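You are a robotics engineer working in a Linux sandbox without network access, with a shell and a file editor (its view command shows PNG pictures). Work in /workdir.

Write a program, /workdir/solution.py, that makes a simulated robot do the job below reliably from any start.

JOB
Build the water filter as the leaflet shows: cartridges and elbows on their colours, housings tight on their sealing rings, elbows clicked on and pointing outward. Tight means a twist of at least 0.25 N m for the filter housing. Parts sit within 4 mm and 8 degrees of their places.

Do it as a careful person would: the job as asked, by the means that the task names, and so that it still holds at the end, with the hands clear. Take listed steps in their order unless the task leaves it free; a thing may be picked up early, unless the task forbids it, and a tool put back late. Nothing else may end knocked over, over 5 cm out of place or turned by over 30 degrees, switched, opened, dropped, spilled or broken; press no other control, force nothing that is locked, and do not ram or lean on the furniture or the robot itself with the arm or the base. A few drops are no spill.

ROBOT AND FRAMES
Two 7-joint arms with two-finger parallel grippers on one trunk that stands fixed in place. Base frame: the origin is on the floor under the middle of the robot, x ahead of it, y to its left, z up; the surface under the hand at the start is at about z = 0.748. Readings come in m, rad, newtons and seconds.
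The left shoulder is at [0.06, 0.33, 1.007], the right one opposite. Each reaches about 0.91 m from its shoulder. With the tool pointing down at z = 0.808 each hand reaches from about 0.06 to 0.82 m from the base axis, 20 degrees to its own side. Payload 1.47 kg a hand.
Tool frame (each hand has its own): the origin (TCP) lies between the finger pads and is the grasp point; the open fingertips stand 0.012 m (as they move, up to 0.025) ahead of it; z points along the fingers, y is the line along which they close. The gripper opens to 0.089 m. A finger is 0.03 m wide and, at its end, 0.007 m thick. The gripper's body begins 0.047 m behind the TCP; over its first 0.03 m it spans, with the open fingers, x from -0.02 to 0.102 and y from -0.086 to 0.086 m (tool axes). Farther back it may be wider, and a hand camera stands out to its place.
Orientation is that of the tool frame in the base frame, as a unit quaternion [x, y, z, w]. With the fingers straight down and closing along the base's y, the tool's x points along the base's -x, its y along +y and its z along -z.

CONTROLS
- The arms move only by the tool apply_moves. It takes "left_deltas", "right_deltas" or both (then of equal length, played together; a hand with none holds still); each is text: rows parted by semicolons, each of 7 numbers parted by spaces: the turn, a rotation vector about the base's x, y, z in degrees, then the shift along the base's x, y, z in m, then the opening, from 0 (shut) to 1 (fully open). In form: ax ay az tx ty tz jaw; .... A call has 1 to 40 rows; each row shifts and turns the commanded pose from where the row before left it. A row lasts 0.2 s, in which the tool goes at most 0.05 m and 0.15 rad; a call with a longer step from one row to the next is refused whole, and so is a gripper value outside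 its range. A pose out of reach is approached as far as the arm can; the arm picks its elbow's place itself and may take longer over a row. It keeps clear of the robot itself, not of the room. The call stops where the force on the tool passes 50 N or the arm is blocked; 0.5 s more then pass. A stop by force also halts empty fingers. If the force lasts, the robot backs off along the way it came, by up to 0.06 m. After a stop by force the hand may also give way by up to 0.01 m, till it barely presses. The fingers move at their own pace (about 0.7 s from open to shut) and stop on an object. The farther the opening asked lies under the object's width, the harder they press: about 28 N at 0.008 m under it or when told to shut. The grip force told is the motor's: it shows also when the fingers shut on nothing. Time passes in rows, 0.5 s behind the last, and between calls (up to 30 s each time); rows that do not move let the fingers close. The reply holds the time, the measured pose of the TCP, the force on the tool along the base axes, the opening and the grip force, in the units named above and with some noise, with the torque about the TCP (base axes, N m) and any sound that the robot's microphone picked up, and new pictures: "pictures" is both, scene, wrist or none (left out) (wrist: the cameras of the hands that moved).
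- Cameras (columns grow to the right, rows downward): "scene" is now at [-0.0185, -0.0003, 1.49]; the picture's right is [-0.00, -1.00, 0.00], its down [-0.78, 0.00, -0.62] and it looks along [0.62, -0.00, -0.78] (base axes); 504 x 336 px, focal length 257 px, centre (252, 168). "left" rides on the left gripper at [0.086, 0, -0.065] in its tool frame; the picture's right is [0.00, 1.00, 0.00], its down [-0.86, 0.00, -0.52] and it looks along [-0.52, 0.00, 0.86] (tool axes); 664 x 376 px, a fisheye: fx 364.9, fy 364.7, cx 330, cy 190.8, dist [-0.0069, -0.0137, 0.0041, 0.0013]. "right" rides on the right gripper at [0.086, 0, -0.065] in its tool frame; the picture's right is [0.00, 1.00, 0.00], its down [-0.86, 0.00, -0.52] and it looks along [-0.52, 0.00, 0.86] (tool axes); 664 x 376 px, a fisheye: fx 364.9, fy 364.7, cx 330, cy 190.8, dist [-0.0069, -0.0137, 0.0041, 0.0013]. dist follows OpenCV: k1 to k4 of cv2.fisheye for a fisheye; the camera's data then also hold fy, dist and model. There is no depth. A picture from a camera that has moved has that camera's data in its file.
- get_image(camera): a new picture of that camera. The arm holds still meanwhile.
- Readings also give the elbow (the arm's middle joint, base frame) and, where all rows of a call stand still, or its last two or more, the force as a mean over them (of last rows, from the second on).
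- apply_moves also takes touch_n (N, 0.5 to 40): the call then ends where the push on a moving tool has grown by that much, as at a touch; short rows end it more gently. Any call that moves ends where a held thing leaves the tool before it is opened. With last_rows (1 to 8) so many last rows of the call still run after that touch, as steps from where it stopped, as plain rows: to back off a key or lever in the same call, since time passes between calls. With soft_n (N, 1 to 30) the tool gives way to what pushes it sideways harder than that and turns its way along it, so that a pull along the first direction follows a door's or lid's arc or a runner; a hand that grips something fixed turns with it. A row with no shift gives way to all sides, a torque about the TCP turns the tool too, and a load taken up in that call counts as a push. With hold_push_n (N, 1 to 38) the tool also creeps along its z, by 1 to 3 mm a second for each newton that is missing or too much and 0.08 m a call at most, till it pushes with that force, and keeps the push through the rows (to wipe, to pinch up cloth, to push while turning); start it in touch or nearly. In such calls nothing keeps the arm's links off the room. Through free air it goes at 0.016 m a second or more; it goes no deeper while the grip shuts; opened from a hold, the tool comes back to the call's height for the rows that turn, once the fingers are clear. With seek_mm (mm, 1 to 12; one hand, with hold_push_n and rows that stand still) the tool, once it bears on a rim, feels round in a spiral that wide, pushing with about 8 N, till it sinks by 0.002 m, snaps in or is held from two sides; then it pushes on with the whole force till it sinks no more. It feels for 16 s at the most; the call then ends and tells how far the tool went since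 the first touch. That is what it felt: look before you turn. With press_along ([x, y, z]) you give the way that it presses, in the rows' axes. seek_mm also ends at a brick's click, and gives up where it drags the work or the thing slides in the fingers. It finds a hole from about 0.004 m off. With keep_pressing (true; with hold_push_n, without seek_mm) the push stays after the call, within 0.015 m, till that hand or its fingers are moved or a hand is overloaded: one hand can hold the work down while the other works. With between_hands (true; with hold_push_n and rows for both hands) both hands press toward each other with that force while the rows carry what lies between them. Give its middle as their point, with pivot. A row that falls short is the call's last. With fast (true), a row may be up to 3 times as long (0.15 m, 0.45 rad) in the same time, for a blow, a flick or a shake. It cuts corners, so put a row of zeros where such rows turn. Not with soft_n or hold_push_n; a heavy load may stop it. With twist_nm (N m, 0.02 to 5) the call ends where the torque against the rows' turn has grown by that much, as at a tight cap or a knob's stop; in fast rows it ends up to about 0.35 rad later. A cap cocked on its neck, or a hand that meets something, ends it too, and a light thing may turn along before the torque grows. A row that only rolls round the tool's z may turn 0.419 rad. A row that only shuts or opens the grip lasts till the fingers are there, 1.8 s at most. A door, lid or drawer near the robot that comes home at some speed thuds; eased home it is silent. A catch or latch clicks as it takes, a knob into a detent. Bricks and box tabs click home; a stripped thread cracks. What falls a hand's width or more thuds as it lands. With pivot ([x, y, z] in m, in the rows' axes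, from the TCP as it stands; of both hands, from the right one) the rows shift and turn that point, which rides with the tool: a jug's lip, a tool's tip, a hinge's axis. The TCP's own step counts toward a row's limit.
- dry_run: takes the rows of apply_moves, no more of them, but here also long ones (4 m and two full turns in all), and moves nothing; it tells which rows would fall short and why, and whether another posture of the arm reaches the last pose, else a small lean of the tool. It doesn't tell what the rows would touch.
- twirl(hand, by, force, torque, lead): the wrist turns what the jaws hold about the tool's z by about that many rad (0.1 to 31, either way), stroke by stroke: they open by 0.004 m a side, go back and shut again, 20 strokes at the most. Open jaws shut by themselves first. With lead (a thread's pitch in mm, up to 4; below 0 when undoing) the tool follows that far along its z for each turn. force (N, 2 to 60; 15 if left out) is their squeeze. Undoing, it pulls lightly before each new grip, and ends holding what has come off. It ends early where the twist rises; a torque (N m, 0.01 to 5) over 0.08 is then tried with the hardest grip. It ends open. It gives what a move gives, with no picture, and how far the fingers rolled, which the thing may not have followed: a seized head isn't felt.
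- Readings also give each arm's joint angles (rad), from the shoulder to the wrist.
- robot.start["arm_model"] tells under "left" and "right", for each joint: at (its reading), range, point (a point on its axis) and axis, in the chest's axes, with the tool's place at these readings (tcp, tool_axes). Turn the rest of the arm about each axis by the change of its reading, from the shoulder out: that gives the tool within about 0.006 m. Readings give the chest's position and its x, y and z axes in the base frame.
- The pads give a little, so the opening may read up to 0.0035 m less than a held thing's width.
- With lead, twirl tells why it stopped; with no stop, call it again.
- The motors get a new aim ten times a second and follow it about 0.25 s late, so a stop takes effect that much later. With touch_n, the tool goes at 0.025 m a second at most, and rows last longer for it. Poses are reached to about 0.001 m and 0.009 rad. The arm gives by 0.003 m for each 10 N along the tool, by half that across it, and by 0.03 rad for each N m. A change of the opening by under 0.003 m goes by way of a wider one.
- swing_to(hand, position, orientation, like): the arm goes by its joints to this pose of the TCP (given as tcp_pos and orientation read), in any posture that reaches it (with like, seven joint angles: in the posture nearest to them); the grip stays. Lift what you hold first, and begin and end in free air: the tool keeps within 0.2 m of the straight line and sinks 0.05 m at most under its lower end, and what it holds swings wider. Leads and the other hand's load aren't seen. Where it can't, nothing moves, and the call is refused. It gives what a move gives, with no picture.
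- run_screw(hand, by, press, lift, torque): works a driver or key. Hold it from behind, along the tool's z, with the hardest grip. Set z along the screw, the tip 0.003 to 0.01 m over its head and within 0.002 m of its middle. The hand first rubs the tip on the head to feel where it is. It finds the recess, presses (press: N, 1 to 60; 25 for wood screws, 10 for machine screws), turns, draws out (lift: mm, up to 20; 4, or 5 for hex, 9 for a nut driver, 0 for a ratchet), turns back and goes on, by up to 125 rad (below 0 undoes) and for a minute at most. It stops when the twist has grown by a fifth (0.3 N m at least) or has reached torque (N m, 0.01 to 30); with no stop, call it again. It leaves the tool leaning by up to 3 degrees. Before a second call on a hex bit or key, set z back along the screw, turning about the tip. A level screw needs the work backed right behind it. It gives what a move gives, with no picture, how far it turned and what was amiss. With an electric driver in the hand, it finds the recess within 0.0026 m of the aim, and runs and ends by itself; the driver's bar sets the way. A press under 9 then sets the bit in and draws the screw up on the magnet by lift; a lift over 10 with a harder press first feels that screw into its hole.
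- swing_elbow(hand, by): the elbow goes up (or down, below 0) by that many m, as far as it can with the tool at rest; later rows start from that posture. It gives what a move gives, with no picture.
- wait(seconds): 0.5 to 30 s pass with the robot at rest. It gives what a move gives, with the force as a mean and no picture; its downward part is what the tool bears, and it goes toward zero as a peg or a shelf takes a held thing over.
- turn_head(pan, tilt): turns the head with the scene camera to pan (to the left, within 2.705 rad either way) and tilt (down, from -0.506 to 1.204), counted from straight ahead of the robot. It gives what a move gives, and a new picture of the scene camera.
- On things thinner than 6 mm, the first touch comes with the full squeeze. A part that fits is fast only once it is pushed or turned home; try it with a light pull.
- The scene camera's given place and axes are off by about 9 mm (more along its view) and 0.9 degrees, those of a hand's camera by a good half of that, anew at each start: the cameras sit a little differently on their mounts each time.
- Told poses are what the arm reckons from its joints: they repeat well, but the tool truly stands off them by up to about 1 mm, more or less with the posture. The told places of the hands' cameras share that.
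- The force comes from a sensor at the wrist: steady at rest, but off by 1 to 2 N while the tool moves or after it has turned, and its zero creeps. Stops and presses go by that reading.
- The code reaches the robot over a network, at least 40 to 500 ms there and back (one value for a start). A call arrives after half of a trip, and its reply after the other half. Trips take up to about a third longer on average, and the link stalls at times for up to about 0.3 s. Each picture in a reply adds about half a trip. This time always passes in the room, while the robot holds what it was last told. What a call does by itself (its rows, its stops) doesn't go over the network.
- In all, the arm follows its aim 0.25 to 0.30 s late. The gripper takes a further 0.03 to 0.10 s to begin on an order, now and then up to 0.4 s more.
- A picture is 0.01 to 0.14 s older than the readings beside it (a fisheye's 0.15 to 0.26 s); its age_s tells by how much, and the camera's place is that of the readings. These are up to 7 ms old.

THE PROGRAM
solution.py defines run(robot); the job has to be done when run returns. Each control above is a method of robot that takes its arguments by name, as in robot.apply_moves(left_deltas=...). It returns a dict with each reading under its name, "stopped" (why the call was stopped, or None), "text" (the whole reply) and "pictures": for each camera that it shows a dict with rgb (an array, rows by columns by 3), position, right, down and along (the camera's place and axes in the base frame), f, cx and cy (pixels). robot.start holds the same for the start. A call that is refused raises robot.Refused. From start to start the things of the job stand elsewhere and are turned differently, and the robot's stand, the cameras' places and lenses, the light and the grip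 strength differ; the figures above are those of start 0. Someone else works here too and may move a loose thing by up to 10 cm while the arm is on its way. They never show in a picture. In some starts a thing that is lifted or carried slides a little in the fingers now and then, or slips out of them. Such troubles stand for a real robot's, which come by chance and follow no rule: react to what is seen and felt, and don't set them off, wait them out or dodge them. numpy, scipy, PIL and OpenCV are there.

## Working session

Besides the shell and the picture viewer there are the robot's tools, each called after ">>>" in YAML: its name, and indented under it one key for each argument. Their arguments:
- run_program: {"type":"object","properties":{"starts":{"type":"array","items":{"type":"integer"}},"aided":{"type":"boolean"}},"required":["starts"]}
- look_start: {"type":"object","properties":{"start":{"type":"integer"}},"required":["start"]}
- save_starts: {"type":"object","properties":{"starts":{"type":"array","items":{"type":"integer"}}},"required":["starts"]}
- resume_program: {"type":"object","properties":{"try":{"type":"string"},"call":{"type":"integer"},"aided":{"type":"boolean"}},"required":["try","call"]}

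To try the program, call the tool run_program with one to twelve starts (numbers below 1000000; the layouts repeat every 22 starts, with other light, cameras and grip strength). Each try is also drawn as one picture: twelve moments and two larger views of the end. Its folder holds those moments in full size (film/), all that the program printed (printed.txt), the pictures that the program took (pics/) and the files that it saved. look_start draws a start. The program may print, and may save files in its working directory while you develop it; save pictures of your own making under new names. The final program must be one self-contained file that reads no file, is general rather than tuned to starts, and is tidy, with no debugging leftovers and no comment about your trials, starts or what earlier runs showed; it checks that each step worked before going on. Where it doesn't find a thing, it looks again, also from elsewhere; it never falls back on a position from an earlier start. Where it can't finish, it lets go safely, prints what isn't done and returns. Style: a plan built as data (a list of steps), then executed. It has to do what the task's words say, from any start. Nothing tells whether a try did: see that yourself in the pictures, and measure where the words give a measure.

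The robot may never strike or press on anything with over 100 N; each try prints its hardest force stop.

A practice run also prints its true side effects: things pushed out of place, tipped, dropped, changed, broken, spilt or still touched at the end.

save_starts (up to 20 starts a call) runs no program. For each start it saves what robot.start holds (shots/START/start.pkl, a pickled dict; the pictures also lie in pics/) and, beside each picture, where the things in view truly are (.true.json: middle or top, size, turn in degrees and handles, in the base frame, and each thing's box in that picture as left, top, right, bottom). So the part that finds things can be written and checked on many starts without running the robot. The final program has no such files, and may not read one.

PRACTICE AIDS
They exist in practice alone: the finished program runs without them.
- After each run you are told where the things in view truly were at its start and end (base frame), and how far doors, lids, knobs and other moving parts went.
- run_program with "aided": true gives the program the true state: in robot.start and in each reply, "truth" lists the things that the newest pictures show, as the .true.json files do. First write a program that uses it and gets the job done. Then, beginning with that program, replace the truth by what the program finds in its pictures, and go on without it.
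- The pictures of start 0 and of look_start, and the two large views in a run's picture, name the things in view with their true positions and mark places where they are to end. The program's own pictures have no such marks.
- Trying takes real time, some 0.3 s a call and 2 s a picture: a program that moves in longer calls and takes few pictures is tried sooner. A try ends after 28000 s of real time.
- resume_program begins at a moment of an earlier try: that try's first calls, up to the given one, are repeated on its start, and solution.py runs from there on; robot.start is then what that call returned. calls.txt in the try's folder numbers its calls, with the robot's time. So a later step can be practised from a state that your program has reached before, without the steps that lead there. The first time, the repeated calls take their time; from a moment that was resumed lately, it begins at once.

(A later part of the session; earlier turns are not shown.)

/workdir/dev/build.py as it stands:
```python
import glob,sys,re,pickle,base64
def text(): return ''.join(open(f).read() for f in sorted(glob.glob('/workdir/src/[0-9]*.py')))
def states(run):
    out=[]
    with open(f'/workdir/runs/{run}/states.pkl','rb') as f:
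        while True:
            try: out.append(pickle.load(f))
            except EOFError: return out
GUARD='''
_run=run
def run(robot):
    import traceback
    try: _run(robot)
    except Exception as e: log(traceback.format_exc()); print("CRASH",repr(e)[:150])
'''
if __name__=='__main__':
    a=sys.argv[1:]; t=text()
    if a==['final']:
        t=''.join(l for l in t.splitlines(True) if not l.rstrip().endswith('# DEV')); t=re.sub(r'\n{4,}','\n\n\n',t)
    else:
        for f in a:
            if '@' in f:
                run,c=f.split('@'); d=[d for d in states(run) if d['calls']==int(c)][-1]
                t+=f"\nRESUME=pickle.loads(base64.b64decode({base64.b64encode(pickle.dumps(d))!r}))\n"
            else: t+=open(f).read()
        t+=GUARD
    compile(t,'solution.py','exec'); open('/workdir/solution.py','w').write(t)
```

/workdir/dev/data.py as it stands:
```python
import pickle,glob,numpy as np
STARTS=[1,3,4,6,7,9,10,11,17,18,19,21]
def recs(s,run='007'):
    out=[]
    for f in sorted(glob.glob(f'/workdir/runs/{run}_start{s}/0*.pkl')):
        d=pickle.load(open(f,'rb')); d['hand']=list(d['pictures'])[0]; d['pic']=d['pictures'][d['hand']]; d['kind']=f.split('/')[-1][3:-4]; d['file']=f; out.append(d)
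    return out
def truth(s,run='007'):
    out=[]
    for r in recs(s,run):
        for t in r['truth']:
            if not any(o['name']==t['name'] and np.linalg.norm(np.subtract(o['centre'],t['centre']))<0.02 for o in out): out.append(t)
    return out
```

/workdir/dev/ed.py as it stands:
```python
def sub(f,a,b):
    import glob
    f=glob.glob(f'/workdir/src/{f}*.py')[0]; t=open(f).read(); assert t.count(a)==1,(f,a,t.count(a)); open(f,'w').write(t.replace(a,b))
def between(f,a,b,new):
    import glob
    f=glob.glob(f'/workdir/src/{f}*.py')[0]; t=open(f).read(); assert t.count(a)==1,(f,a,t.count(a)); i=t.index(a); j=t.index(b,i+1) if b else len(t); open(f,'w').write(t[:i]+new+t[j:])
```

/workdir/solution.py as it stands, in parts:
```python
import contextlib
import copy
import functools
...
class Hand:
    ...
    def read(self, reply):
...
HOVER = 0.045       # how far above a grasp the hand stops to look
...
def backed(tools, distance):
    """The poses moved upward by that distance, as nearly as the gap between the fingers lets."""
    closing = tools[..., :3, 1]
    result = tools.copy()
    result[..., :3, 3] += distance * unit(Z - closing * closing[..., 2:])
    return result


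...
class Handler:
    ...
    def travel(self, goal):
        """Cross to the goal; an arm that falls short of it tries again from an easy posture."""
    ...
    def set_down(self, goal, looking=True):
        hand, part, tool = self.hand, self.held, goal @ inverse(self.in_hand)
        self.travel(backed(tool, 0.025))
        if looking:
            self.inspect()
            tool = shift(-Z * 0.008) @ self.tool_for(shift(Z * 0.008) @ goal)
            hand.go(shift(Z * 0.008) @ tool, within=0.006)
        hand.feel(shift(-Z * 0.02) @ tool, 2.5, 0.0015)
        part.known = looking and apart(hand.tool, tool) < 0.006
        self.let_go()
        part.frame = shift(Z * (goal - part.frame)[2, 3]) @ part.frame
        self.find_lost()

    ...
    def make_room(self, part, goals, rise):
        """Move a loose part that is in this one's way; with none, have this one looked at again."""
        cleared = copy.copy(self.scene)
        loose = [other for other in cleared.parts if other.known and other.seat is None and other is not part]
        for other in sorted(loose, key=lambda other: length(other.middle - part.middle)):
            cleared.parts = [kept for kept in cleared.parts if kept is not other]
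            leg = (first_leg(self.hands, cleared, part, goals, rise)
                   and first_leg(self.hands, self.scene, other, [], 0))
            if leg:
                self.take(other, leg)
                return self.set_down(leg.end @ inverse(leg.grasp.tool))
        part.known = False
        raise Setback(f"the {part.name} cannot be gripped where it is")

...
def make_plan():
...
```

```bash
cd /workdir; export OMP_NUM_THREADS=1 OPENBLAS_NUM_THREADS=1; python dev/build.py && (cd dev; timeout 500 python mock.py 3 | tail -2); diff -r src src_bak6 | head -90
```

```text
  #310 t769 r n20  p [0.3, -0.42, 1.05] F [0.0, 0.0, 0.0] M [0.0, 0.0, 0.0] w 0.03 0 ez 1.28 J1.1,-0.6,-0.4,2.1,-0.2,1.6,-2.4  {'arm_model': {'left': {'at': [0.69324, -0.21276, -0.23475, 2.12337, -0.05219, 1.22644, -2.66006], 'range': [[-3.05433, 3.05433], [-2.02458, 2.05949], [-3.05433, 3.05433], [-0.05236, 3.15905], [-3.05433, 3.05433], [-1.65806, 3.10669], [-3.05433, 3.05433]], 'point': [[0.06, 0.33, 0.0], [0.06, 0.33, 0.0], [0.0124, 0.3695, 0.2864], [0.0586, 0.347, 0.2972], [0.3694, 0.1893, 0.2542], [0.3694, 0.1893, 0.2542], [0.4367, 0.1541, 0.1571]], 'axis': [[0.0, 0.0, -1.0], [0.639, 0.7692, 0.0], [0.1624, -0.1349, -0.9775], [0.4467, 0.8933, -0.0491], [-0.8341, 0.4357, 0.3382], [0.4629, 0.8864, 0.0], [0.0006, -0.0003, 1.0]], 'slides': [False, False, False, False, False, False, False], 'tcp': [0.4366, 0.1542, 0.0073], 'tool_axes': [[-1.0, -0.0003, 0.0006], [-0.0003, 1.0, 0.0003], [-0.0006, 0.0003, -1.0]]}, 'right': {'at': [1.09502, -0.58538, -0.42464, 2.09021, -0.23021, 1.59488, -2.41257], 'range': [[-3.05433, 3.05433], [-2.02458, 2.05949], [-3.05433, 3.05433], [-0.05236, 3.15905], [-3.05433, 3.05433], [-1.65806, 3.10669], [-3.05433, 3.05433]], 'point': [[0.06, -0.33, 0.0], [0.06, -0.33,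 0.0], [-0.0142, -0.4739, 0.2442], [0.0233, -0.4484, 0.2706], [0.2891, -0.2346, 0.3541], [0.2891, -0.2346, 0.3541], [0.3458, -0.184, 0.257]], 'axis': [[0.0, 0.0, 1.0], [-0.8889, 0.4581, 0.0], [-0.2531, -0.4911, 0.8335], [-0.6527, 0.7226, 0.2276], [0.7456, 0.666, 0.0233], [-0.6662, 0.7458, -0.0006], [-0.0002, -0.001, -1.0]], 'slides': [False, False, False, False, False, False, False], 'tcp': [0.3457, -0.1842, 0.1072], 'tool_axes': [[-1.0, -0.0001, 0.0002], [-0.0001, 1.0, -0.001], [-0.0002, -0.001, -1.0]]}}} 
The water filter is built.
diff -r src/20_shapes.py src_bak6/20_shapes.py
87,88c87,88
<     edges = [moved_edges(shift(-Z * depth), rectangle(0.1622, 0.0525, gap, girth=0.002))
<              for depth, gap in ((0.002, 0.005), (0.0278, 0.008))]
---
>     edges = [moved_edges(shift(-Z * depth), rectangle(0.1622, 0.0525, gap, girth))
>              for depth, gap, girth in ((0.002, 0.005, 0.002), (BASE_HEIGHT - 0.002, 0.008, -0.002))]
diff -r src/80_handling.py src_bak6/80_handling.py
30,35d29
< def unless_beaten(expected, rivals):
<     """The expected rating and pose, unless a rival fits well and clearly better."""
<     least = max(expected[0] + 0.12, CONFIRMED)
<     return best_first([expected] + [rival for rival in rivals if rival[0] > least])[0]
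< 
< 
217c211
<         hand, part, kind = self.hand, self.held, self.held.kind
---
>         hand, part = self.hand, self.held
224,238c218,226
< 
<         def fit(sag, slide):
<             return refine(kind.shape, shift(-Z * sag) @ frame, [view], slide * np.array(IN_HAND[kind]),
<                           reaches=CLOSE, pivot=pads, tries=120)
< 
<         score, fitted = fit(0, 1)
<         first = score  # DEV
<         if score < BEYOND_DOUBT:    # it may have slid in the fingers
<             score, fitted = unless_beaten((score, fitted), [fit(0, 3), fit(kind.height / 4, 3)])
<         change = inverse(hand.tool) @ fitted @ inverse(self.as_gripped)  # DEV
<         log("inspect", part.name, score, 1000 * change[:3, 3], turn_between(pose(), change) / DEG, truth_error(part, fitted), "first", first)  # DEV
<         if score < MADE_OUT:
<             raise Setback(f"the {part.name} was not made out between the fingers")
<         part.frame, self.in_hand = fitted, inverse(hand.tool) @ fitted
<         return view
---
>         for slide, least in ((1, MADE_OUT), (3, CONFIRMED)):
>             score, fitted = refine(part.kind.shape, frame, [view], slide * np.array(IN_HAND[part.kind]),
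>                                    reaches=CLOSE, pivot=pads, tries=120 * slide)
>             change = inverse(hand.tool) @ fitted @ inverse(self.as_gripped)  # DEV
>             log("inspect", part.name, score, 1000 * change[:3, 3], turn_between(pose(), change) / DEG, truth_error(part, fitted))  # DEV
>             if score > least:
>                 part.frame, self.in_hand = fitted, inverse(hand.tool) @ fitted
>                 return view
>         raise Setback(f"the {part.name} was not made out between the fingers")
diff -r src/85_fitting.py src_bak6/85_fitting.py
131,136c131,134
<             rivals = [self.fit_closely(part, guess, view, spread, tries)
<                       for guess, spread, tries in guesses]
<             rival = best_first(rivals)[0]  # DEV
<             if kind is ELBOW:       # it has held a pull, so it is not above its spigot
<                 rivals = [rival for rival in rivals if rival[1][2, 3] < base[2, 3] + RIM[ELBOW]]
<             score, frame = unless_beaten((score, frame), rivals)
---
>             rival = best_first(self.fit_closely(part, guess, view, spread, tries)
>                                for guess, spread, tries in guesses)[0]
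>             if rival[0] > score + 0.12:
>                 score, frame = rival
```

```bash
cd /workdir; cat src/50_arm.py src/70_routes.py
```

```text
# ---------------------------------------------------------------------------
# One arm: its moves, its reach and the room it takes
# ---------------------------------------------------------------------------

FULL_OPENING = 0.0887
DOWN = pose(np.diag([1.0, -1, -1]))     # fingers down, camera on the side away from the robot
ARM_LENGTH, WRIST_BACK, WRIST_ASIDE = 0.643, 0.247, 0.076
EASY_POSTURE = [-1.0, 0.4, 1.0, 1.6, -0.3, 1.4, 0.0]


class Setback(Exception):
    """A step did not work out; the text says what was seen or felt."""


class FellShort(Setback):
    """The arm could not take a pose."""


class Missing(Setback):
    """A part was not seen anywhere on the table."""


class Hand:
    def __init__(self, robot, side):
        self.robot, self.side = robot, side
        self.sign = 1 if side == "left" else -1
        self.shoulder = np.array(robot.start["chest position"]) + (0.06, 0.33 * self.sign, 0)
        self.parking = shift((0.3, 0.42 * self.sign, 1.05)) @ DOWN
        self.open_air = shift((0.56, 0.3 * self.sign, 1.08)) @ DOWN
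        self.camera = Camera()
        self.read(robot.start)
        self.aim, self.opening = self.tool, self.width      # what the arm was last told
        self.shunned = []       # tool poses at which something went wrong

    def read(self, reply):
        def reading(name):
            return np.array(reply[f"{self.side}_{name}"])

        self.tool = pose(Rotation.from_quat(reading("orientation")).as_matrix(), reading("tcp_pos"))
        self.width, self.joints = float(reading("width")), reading("joint angles")
        self.stopped, self.heard = reply.get("stopped"), str(reply.get("heard", ""))
        self.emptied = "left the" in (self.stopped or "")
        self.gripping = reading("grasp_force") > 0.6 and self.width > 0.008 and not self.emptied
        self.knotted = (self.joints[0] > 2 or self.joints[5] < 0
                        or reading("elbow")[2] < self.shoulder[2])
        self.reply = reply  # DEV

    def rows(self, poses):
        jaw = min(1, self.opening / FULL_OPENING)
        rows = [np.r_[turn_between(old, new) / DEG, new[:3, 3] - old[:3, 3], jaw]
                for old, new in zip(poses, poses[1:])]
        return {f"{self.side}_deltas": ";".join(" ".join(f"{value:.6f}" for value in row)
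                                                for row in rows)}

    def play(self, poses, **options):
        """Go through the poses, one a row; returns why the move stopped early, if it did."""
        for first in range(0, len(poses), 40):
            aims = [self.aim, *poses[first:first + 40]]
            try:
                self.read(self.robot.apply_moves(**self.rows(aims), **options))
            except self.robot.Refused as refusal:
                raise Setback(f"a move was refused: {refusal}") from refusal
            self.aim = aims[-1]
            if "hold_push_n" in options:
                self.aim = shift(Z * (self.tool - self.aim)[2, 3]) @ self.aim
            if self.stopped or apart(self.tool, self.aim) > 0.008:
                self.aim = self.tool
                break
        return self.stopped

    def lean_and_roll(self, tools):
        """The tool's lean as a rotation vector, the arm's heading and the roll counted from it."""
        axis = np.cross(-Z, tools[..., :3, 2])
        lean = unit(axis) * np.arctan2(length(axis), -tools[..., 2, 2])[..., None]
        outward = heading((tools[..., :3, 3] - 0.1 * tools[..., :3, 2] - self.shoulder).T)
        front = Rotation.from_rotvec(-lean).apply(tools[..., :3, 0].copy())
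        return lean, outward, wrap(heading(front.T) - outward)

    def stretch(self, start, end, pace=1.0):
        """Poses from start to end that ease in and out and never wind the wrist past its back."""
        ends = np.array([np.r_[tool[:3, 3], lean, outward + roll] for tool in (start, end)
                         for lean, outward, roll in [self.lean_and_roll(tool)]])
        change = ends[1] - ends[0]
        count = int(max(length(change[:3]) / 0.045, length(change[3:]) / 0.12) / pace)
        steps = np.cumsum([0.5] + [1] * count + [0.5, 0.2])
        return [nudge(at[:6]) @ turn(Z * at[6]) @ DOWN
                for at in ends[0] + np.outer(steps / steps[-1], change)]

    def path(self, stations, pace=1.0):
        return [step for start, end in zip(stations, stations[1:])
                if not np.allclose(start, end, atol=1e-5) for step in self.stretch(start, end, pace)]

    def go(self, *stations, pace=1.0, within=0.03):
        """Move through free air and come to rest that near the last station."""
        goal = stations[-1]
        self.play(self.path([self.aim, *stations], pace) + [goal] * 2)
        if not self.stopped and 0.0015 < apart(self.tool, goal) < 0.008:
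            self.aim = self.tool
            self.play([goal] * 3)
        if self.stopped:
            raise Setback(f"the {self.side} hand {self.stopped}")
        self.aim = blend(self.aim, self.tool, 0.2)
        if apart(self.tool, goal) > within:
            raise FellShort(f"the {self.side} arm fell short of a pose")

    def feel(self, goal, force, step=0.002):
        """Move in a straight line until the force grows by that much; returns whether it did."""
        shares = np.linspace(0, 1, int(apart(self.aim, goal) / step) + 2)[1:]
        self.play([blend(self.aim, goal, share) for share in shares] + [goal] * 2, touch_n=force)
        if self.emptied:
            raise Setback(f"the {self.side} hand {self.stopped}")
        return bool(self.stopped)

    def press(self, poses, force, **options):
        """Go through the poses while pushing straight down."""
        return self.play(poses, hold_push_n=force, press_along=[0, 0, -1], **options)

    def unwind(self):
        """Roll the wrist away from the end of its range, where its winding is in doubt."""
        wrist = self.robot.start[f"{self.side}_joint angles"][6]
        self.play([turn_about(self.tool[:3, 3], -Z * self.sign * wrist * share) @ self.tool
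                   for share in np.linspace(0, 0.15, 6)])

    def unknot(self):
        """Swing as far as there is a way toward a posture with the joints far from their ends."""
        for share in (1, 0.6, 0.3):
            with contextlib.suppress(self.robot.Refused):
                self.read(self.robot.swing_to(
                    hand=self.side, position=self.open_air[:3, 3].tolist(),
                    orientation=Rotation.from_matrix(self.open_air[:3, :3]).as_quat().tolist(),
                    like=(self.joints + share * (EASY_POSTURE - self.joints)).tolist()))
                self.aim = self.tool
                return

    def grip(self, opening, rows=2):
        self.opening = opening
        self.play([self.aim] * rows)

    def look(self):
        picture = self.robot.get_image(camera=self.side)["pictures"][self.side]
        dev_save(DEV["worker"])  # DEV
        return View(picture, self.tool, self.width, self.camera)

    def wrist(self, tools):
        """Where the forearm ends: behind the tool and beside its axis, toward the shoulder."""
        along = tools[..., :3, 2]
        behind = tools[..., :3, 3] - WRIST_BACK * along
        outward = unit((behind - self.shoulder) * (1, 1, 0))
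        return behind - WRIST_ASIDE * unit(np.cross(along, np.cross(Z, outward)))

    def within_reach(self, tool):
        """The pose, drawn toward the shoulder as far as the length of the arm asks."""
        inward = 0.005 * unit((self.shoulder - tool[:3, 3]) * (1, 1, 0))
        while length(self.wrist(tool) - self.shoulder) > ARM_LENGTH:
            tool = shift(inward) @ tool
        return tool

    def strain(self, tools):
        """0 for poses that the arm takes with ease, up to infinite for those beyond it."""
        wrist = self.wrist(tools)
        span = length(wrist - self.shoulder)
        lean, outward, roll = self.lean_and_roll(tools)
        inward = -(tools[..., 0, 2] * np.cos(outward) + tools[..., 1, 2] * np.sin(outward))
        loads = np.array([(span - 0.57) / (ARM_LENGTH - 0.57), (0.26 - wrist[..., 0]) / 0.07,
                          (np.abs(roll) - 60 * DEG) / (85 * DEG),
                          length(lean) / (66 * DEG), inward / 0.6,
                          (-self.sign * outward - 30 * DEG) / (25 * DEG)])
        dislike = sum(np.exp(-(((tools - tool) / (0.25, 0.25, 0.25, 0.06)) ** 2).sum((-2, -1)))
                      for tool in self.shunned)
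        return np.where(loads.max(0) > 1, np.inf, (np.maximum(loads, 0) ** 2).sum(0) / 2 + dislike)

    def clearance(self, tools, spheres, solids):
        """For each pose, how far the spheres that ride with the tool keep from the solids."""
        centres = np.einsum("nij,mj->nmi", tools[:, :3, :3], spheres[:, :3]) + tools[:, None, :3, 3]
        centres = np.concatenate([centres, self.wrist(tools)[:, None]], axis=1)
        radii, gaps = np.r_[spheres[:, 3], 0.06], np.full(centres.shape[:2], 0.05)
        for solid in solids:
            near = length(centres - solid.frame[:3, 3]) - radii - solid.size < gaps
            gaps[near] = np.minimum(gaps[near], solid.distance(centres[near]) - radii[near.nonzero()[1]])
        return gaps.min(1)


def hand_spheres(opening, width=None):
    """Spheres (x, y, z, radius) that fill the hand while it shuts from an opening to a width."""
    width = opening if width is None else width
    pad, tip, across = opening / 2, fingertip(width), np.linspace(-0.014, 0.014, 7)
    blocks = [(across, [width / 2 + 0.002], [tip - 0.002], [0.002]),
              (across, [pad + 0.005], fingertip(opening) - np.array([0.002, 0.01]), [0.002]),
              ([-0.01, 0, 0.01], [pad + 0.006], [tip - 0.022, tip - 0.032], [0.006]),
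              ([-0.008, 0.008], [pad + 0.011], [tip - 0.047], [0.011]),
              ([-0.008, 0.008], [pad + 0.026], [tip - 0.061], [0.014]),
              ([0], [0.012, pad / 2 + 0.033], [-0.068], [0.021]),
              ([0.055, 0.088], [0.012], [-0.062, -0.085], [0.016]),
              ([0.06], [0.005], [-0.12], [0.025]),
              ([0], [0.02], [-0.105, -0.135], [0.04]),
              ([0], [0.003], [-0.18, -0.22, -0.26], [0.045])]
    half = np.array([sphere for block in blocks for sphere in itertools.product(*block)])
    return np.vstack([half, half * (1, -1, 1, 1)])


# ---------------------------------------------------------------------------
# Choosing grasps, and routes on which a part is set down and taken anew
# ---------------------------------------------------------------------------

SLACK = 0.01        # how much wider than a part the fingers open
HOVER = 0.045       # how far above a grasp the hand stops to look
REGRASP_COST = 2.0


@dataclass(eq=False)
class Grasp:
    """A pinch across a part's axis, with the fingers tilted against that axis."""
    tool: np.ndarray    # the tool's pose in the part's frame
    width: float
    fitting: bool       # whether the part can be fitted on the base when held like this
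    cost: float


def pinch(width, tilt, on_part, on_pad, fitting, spin=0.0, cost=0.0):
    """The grasp that brings a point of the part to (x, distance from the tip) of the pads."""
    pad = np.array([on_pad[0], 0, fingertip(width) - on_pad[1]])
    tool = shift(on_part) @ turn(Z * spin) @ DOWN @ turn(Y * tilt) @ shift(-pad)
    return Grasp(tool, width, fitting, cost)


def pinches(width, heights, depth, steepest, spin=0.0, aside=0.0, cost=0.0):
    """Grasps of all tilts. The steep ones reach only depth past the axis, for a lying part."""
    grasps = []
    for tilt in turns(15, -135, 136):
        cos, sin = np.cos(tilt), abs(np.sin(tilt))
        over = max(0, 0.016 * abs(cos) + 0.014 * sin - depth) * (abs(tilt) > 40 * DEG)
        grasps.append(pinch(width, tilt, (aside, 0, np.interp(cos, (-0.5, 0.5), heights)),
                            (over * np.sign(tilt) * cos, 0.014 - over * sin),
                            sin < np.sin(steepest), spin, cost))
    return grasps


def elbow_grasps():
    """An elbow is pinched by its cheeks, or between its back and the tip of its spout.

    To be fitted, it is held by its cheeks with the spout toward the camera."""
    for side, (height, cost) in itertools.product((0, np.pi), ((0.024, 0), (0.029, 1))):
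        yield from pinches(0.02, [height] * 2, 0.008, 0 if side else 31 * DEG, side, 0, cost)
        for spin in (80 * DEG, 100 * DEG):
            yield from pinches(0.028, [height] * 2, 0.008, 0, side + spin, 0.004, cost + 0.5)


SKIMMING = [pinch(0.059, tilt, Z * 0.002, (-0.011 * np.sign(tilt), 0), True, cost=3 + 30 * abs(tilt))
            for tilt in turns(6, -6, 7)]    # with the very fingertips, for a ring that lies flat
GRASPS = {
    ELBOW: list(elbow_grasps()),
    RING: [pinch(0.059, tilt, Z * RING.height / 2, (0.015 * tilt, 0.0075 - 0.009 * abs(tilt)), True)
           for tilt in turns(15, -15, 16)] + SKIMMING,
    CARTRIDGE: pinches(0.0345, (0.02, 0.06), 0.0155, 46 * DEG),
    HOUSING: pinches(0.059, (0.025, 0.081), 0.02, 31 * DEG),
}
SCREWING_GRASPS = [pinch(0.059, tilt, Z * 0.084, (0, 0.014), True, cost=abs(tilt))
                   for tilt in turns(5, -25, 26)]


def awkward_grasps(kind):
    """Grasps for a part that is hemmed in: with a corner of the pads, end to end or by its foot."""
    grasps, spins = list(GRASPS[kind]), turns(360 if kind.round else 20)
    if kind.height < FULL_OPENING:
        across = pinch(kind.height, 0, 0 * Z, (0, 0.008), False).tool
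        grasps += [Grasp(shift(Z * kind.height / 2) @ turn(Z * spin) @ turn(X * side) @ across,
                         kind.height, False, 0) for spin in spins for side in turns(180, 90)]
    if kind is ELBOW:
        grasps += [pinch(0.02, tilt, Z * 0.003, (0, 0.008), False, spin)
                   for tilt in turns(30, 90, 181) for spin in spins]
    grasps = [Grasp(grasp.tool @ shift((aside, 0, -back * kind.radius)), grasp.width, False,
                    grasp.cost + 2 + 100 * abs(aside) + 3 * back)
              for grasp in grasps for aside in (-0.008, 0, 0.008) for back in (0, 0.25)]
    return [grasp for grasp in grasps for spheres in [hand_spheres(grasp.width)]
            if np.min(distance_to(kind.shape.solids, carry(grasp.tool, spheres[:, :3]))
                      - spheres[:, 3]) > -0.003]


def backed(tools, distance):
    """The poses moved upward by that distance, as nearly as the gap between the fingers lets."""
    closing = tools[..., :3, 1]
    result = tools.copy()
    result[..., :3, 3] += distance * unit(Z - closing * closing[..., 2:])
    return result


def effort(hand, tools, width, rise, scene, part):
    """The cost of coming down from rise above each of the poses and gripping that width there."""
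    stages = [backed(tools, distance) for distance in np.linspace(0, rise, 3 if rise else 1)]
    costs = np.max([hand.strain(stage) for stage in stages], axis=0)
    spheres = hand_spheres(width + SLACK, width)
    for solids, weight in ((scene.ground(), 0), (scene.obstacles(part), 3)):
        left = np.isfinite(costs)
        gaps = np.min([hand.clearance(stage[left], spheres, solids) for stage in stages], axis=0)
        costs[left] += np.where(gaps > 0.0003, weight * np.exp(-np.abs(gaps) / 0.006), np.inf)
    return costs


class Station:
    """A pose of a part, with the best tool pose and its cost for each hand and grasp."""

    def __init__(self, hands, grasps, scene, part, frame, rise=HOVER):
        self.frame = frame  # DEV
        spins = np.array([turn(Z * spin) for spin in turns(10 if part.kind.round else 360)])
        tools = frame @ spins @ np.array([grasp.tool for grasp in grasps])[:, None]
        widths = np.array([grasp.width for grasp in grasps])
        costs = np.zeros((len(hands), *tools.shape[:2]))
        for (index, hand), width in itertools.product(enumerate(hands), set(widths)):
            alike = widths == width
            costs[index, alike] = effort(hand, tools[alike].reshape(-1, 4, 4), width, rise,
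                                         scene, part).reshape(-1, len(spins))
        self.costs = costs.min(2) + [grasp.cost for grasp in grasps]
        self.tools = tools[np.arange(len(grasps)), costs.argmin(2)]


@dataclass
class Leg:
    """One carry of a part: the tool's poses where it is taken and where it is left."""
    hand: Hand
    grasp: Grasp
    start: np.ndarray
    end: np.ndarray
    last: bool


def stopovers(hands, grasps, scene, part, away=0.0):
    """The stations at which a part can be set down, at least that far from where it is."""
    return [Station(hands, grasps, scene, part, frame) for frame in scene.resting_poses(part)
            if length(carry(frame, Z * part.kind.height / 2) - part.middle) >= away]


def first_leg(hands, scene, part, goals, rise):
    """The first leg of the cheapest route to one of the goals; with none, to any free spot."""
    grasps = GRASPS[part.kind]
    start = Station(hands, grasps, scene, part, part.frame)
    if start.costs.min() > 2 * REGRASP_COST and part.kind is not RING:
        awkward = awkward_grasps(part.kind)
        costs = Station(hands, awkward, scene, part, part.frame).costs.min(0)
        grasps = grasps + [awkward[index] for index in np.argsort(costs)[:40]]
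        start = Station(hands, grasps, scene, part, part.frame)
    if not np.isfinite(start.costs).any():
        return None
    ends = [Station(hands, grasps, scene, part, goal, rise) for goal in goals]
    unfit = np.where([grasp.fitting for grasp in grasps], 0, np.inf)
    direct = onward = [end.costs + unfit for end in ends]
    if not goals or np.min(start.costs + direct) > 2 * REGRASP_COST:
        stops = stopovers(hands, grasps, scene, part, 0 if goals else 0.06)
        ends += stops
        onward = direct or [stop.costs for stop in stops]
        for _ in range(3 * bool(goals)):
            best = np.min(onward, axis=0)
            onward = direct + [stop.costs + REGRASP_COST + np.min(stop.costs + best) for stop in stops]
    totals = np.array([start.costs + costs for costs in onward])
    if not np.isfinite(totals).any():
        return None
    end, hand, grasp = np.unravel_index(totals.argmin(), totals.shape)
    log("leg", part.name, hands[hand].side, "tilt", round(np.arctan2(grasps[grasp].tool[2, 0], -grasps[grasp].tool[2, 2]) / DEG), "w", grasps[grasp].width, "cost", start.costs[hand, grasp], ends[end].costs[hand, grasp], totals.min(), "to", ends[end].frame[:3, 3], ends[end].frame[:3, 2], end < len(goals))  # DEV
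    return Leg(hands[hand], grasps[grasp], start.tools[hand, grasp], ends[end].tools[hand, grasp],
               end < len(goals))


def leg_in_place(hands, scene, part, frame):
    """The easiest way to hold a part in a pose on the base."""
    grasps = [grasp for grasp in GRASPS[part.kind] if grasp.fitting]
    station = Station(hands, grasps, scene, part, frame)
    if not np.isfinite(station.costs).any():
        raise Setback(f"no hand reaches the {part.name} on its place")
    hand, grasp = np.unravel_index(station.costs.argmin(), station.costs.shape)
    return Leg(hands[hand], grasps[grasp], station.tools[hand, grasp], station.tools[hand, grasp], True)


def best_stroke(hands, scene, part, frame):
    """The hand, its first pose and the angle of a long and easy clockwise stroke on a housing."""
    strokes = []
    for hand, grasp in itertools.product(hands, SCREWING_GRASPS):
        tools = np.array([frame @ turn(Z * spin) @ grasp.tool for spin in turns(10)])
        costs = effort(hand, tools, grasp.width, HOVER, scene, part) + grasp.cost
        for count in range(4, 19, 2):
            worst = np.max([np.roll(costs, back) for back in range(count + 1)], axis=0)
            strokes.append((-worst.min() - 6 / count, hand, tools[worst.argmin()], count * 10 * DEG))
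    merit, *stroke = best_first(strokes)[0]
    log("stroke", merit, stroke[0].side, angle_between(stroke[1][:3, 2], -Z) / DEG, stroke[2] / DEG)  # DEV
    if np.isinf(merit):
        raise Setback(f"no hand can turn the {part.name}")
    return stroke
```

```bash
cd /workdir/dev; python - <<'E'
from ed import *
sub('80','self.travel(backed(tool, 0.025))','self.travel(backed(tool, 0.025 if looking else HOVER))')
sub('10','import contextlib\n','''"""Build the water filter with two arms and their hand cameras.

Every thing is found by laying its known outline on the pictures. The plan at the end of this
file lists the steps in the leaflet's order: elbows, rings, cartridges, housings. Each step is
checked by feel and by sight, and is tried again after a setback.
"""

import contextlib
''')
E
cd ..; python dev/build.py final; python -m pyflakes solution.py 2>&1 | head; python -m pycodestyle --max-line-length=110 solution.py 2>&1 | head; grep -n -i "DEV\|log(\"\|truth\|pickle\|open(" solution.py; awk 'length>106{print FILENAME": "FNR": "length}' solution.py; wc solution.py; python - <<'E'
import ast,re,collections
t=open('/workdir/solution.py').read(); tree=ast.parse(t)
names=set()
for n in ast.walk(tree):
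    if isinstance(n,(ast.FunctionDef,ast.ClassDef)): names.add(n.name)
    elif isinstance(n,ast.Name) and isinstance(n.ctx,ast.Store): names.add(n.id)
    elif isinstance(n,ast.Attribute) and isinstance(n.ctx,ast.Store): names.add(n.attr)
    elif isinstance(n,ast.alias): names.add(n.asname or n.name)
print('once:',[n for n in names if len(re.findall(r'\b'+n+r'\b',t))<2])
# undefined names and unused locals
import symtable,builtins
top=symtable.symtable(t,'s','exec'); G={s.get_name() for s in top.get_symbols() if s.is_assigned() or s.is_imported() or s.is_namespace()}
def walk(tb):
    for s in tb.get_symbols():
        if s.is_global() and s.get_name() not in G and not hasattr(builtins,s.get_name()): print('undefined',tb.get_name(),s.get_name())
    for c in tb.get_children(): walk(c)
walk(top)
for f in ast.walk(tree):
    if isinstance(f,ast.FunctionDef):
        st={n.id for n in ast.walk(f) if isinstance(n,ast.Name) and isinstance(n.ctx,ast.Store)}|{a.arg for a in f.args.args}
        ld={n.id for n in ast.walk(f) if isinstance(n,ast.Name) and isinstance(n.ctx,ast.Load)}
        if st-ld-{'_','self'}: print('unused',f.name,st-ld)
E
tail -75 solution.py
```

```text
python3.13: No module named pyflakes
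python3.13: No module named pycodestyle
solution.py: 1603: 110
 1964 11036 93058 solution.py
once: ['run', '__str__']
ROUNDS = 2      # through the steps that are left


@dataclass
class Step:
    skill: object
    part: str           # parts of the same name can stand in for each other
    place: np.ndarray
    where: str

    def __str__(self):
        return f"{self.skill.__name__.replace('_', ' ')} the {self.part} at the {self.where}"

    def carry_out(self, worker):
        worker.recover()
        self.skill(worker, worker.choose(self.part, self.place), self.place)


def list_parts():
    return [Part("red elbow", ELBOW, "red"), Part("blue elbow", ELBOW, "blue"),
            Part("white cartridge", CARTRIDGE, "grey", -0.2),
            Part("black cartridge", CARTRIDGE, "grey", -1.7),
            Part("blue cartridge", CARTRIDGE, "blue"),
            *(Part("ring", RING, "dark line") for _ in NECKS),
            *(Part("housing", HOUSING, "pale") for _ in NECKS)]


def make_plan():
    def for_elbows(skill):
        return [Step(skill, f"{colour} elbow", place, f"{colour} spigot")
                for colour, place in SPIGOTS.items()]

    def for_necks(skill, part, colours=NECKS):
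        return [Step(skill, part.format(colour), NECKS[colour], f"{colour} neck") for colour in colours]

    return (for_elbows(Fitter.click_on)
            + for_necks(Fitter.slip_on, "ring")
            + for_necks(Fitter.slip_on, "{} cartridge")
            + for_necks(Fitter.screw_on, "housing", ("black", "white", "blue"))
            + for_elbows(Fitter.look_over))


def attempt(label, action, *arguments):
    """Try an action until it works or the attempts are used up; returns whether it worked."""
    for _ in range(ATTEMPTS):
        try:
            action(*arguments)
            return True
        except Setback as setback:
            print(f"{label}: {setback}")
            if isinstance(setback, Missing):
                break
    return False


def execute(plan, worker):
    """Carry out the steps in order, skipping what would cover an undone one; returns those left."""
    undone = []
    for step in plan:
        possible = all(other.where != step.where for other in undone)
        if not (possible and attempt(step, step.carry_out, worker)):
            undone.append(step)
    return undone


def run(robot):
    worker, plan = Fitter(robot, list_parts()), make_plan()
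    if attempt("look over the table", worker.get_to_know):
        for _ in range(ROUNDS):
            plan = execute(plan, worker)
    attempt("withdraw", worker.withdraw)
    for step in plan:
        print(f"Not done: {step}")
    if not plan:
        print("The water filter is built.")
```

```bash
cd /workdir/dev; python - <<'E'
from ed import *
sub('80','''        loose = [other for other in cleared.parts if other.known and other.seat is None and other is not part]
''','''        loose = [other for other in cleared.parts
                 if other.known and other.seat is None and other is not part]
''')
E
cd ..; python dev/build.py final; cp solution.py dev/final_v1.py; python -c "import solution; print(len(solution.make_plan()))"; rm -rf __pycache__
```

```text
13
```

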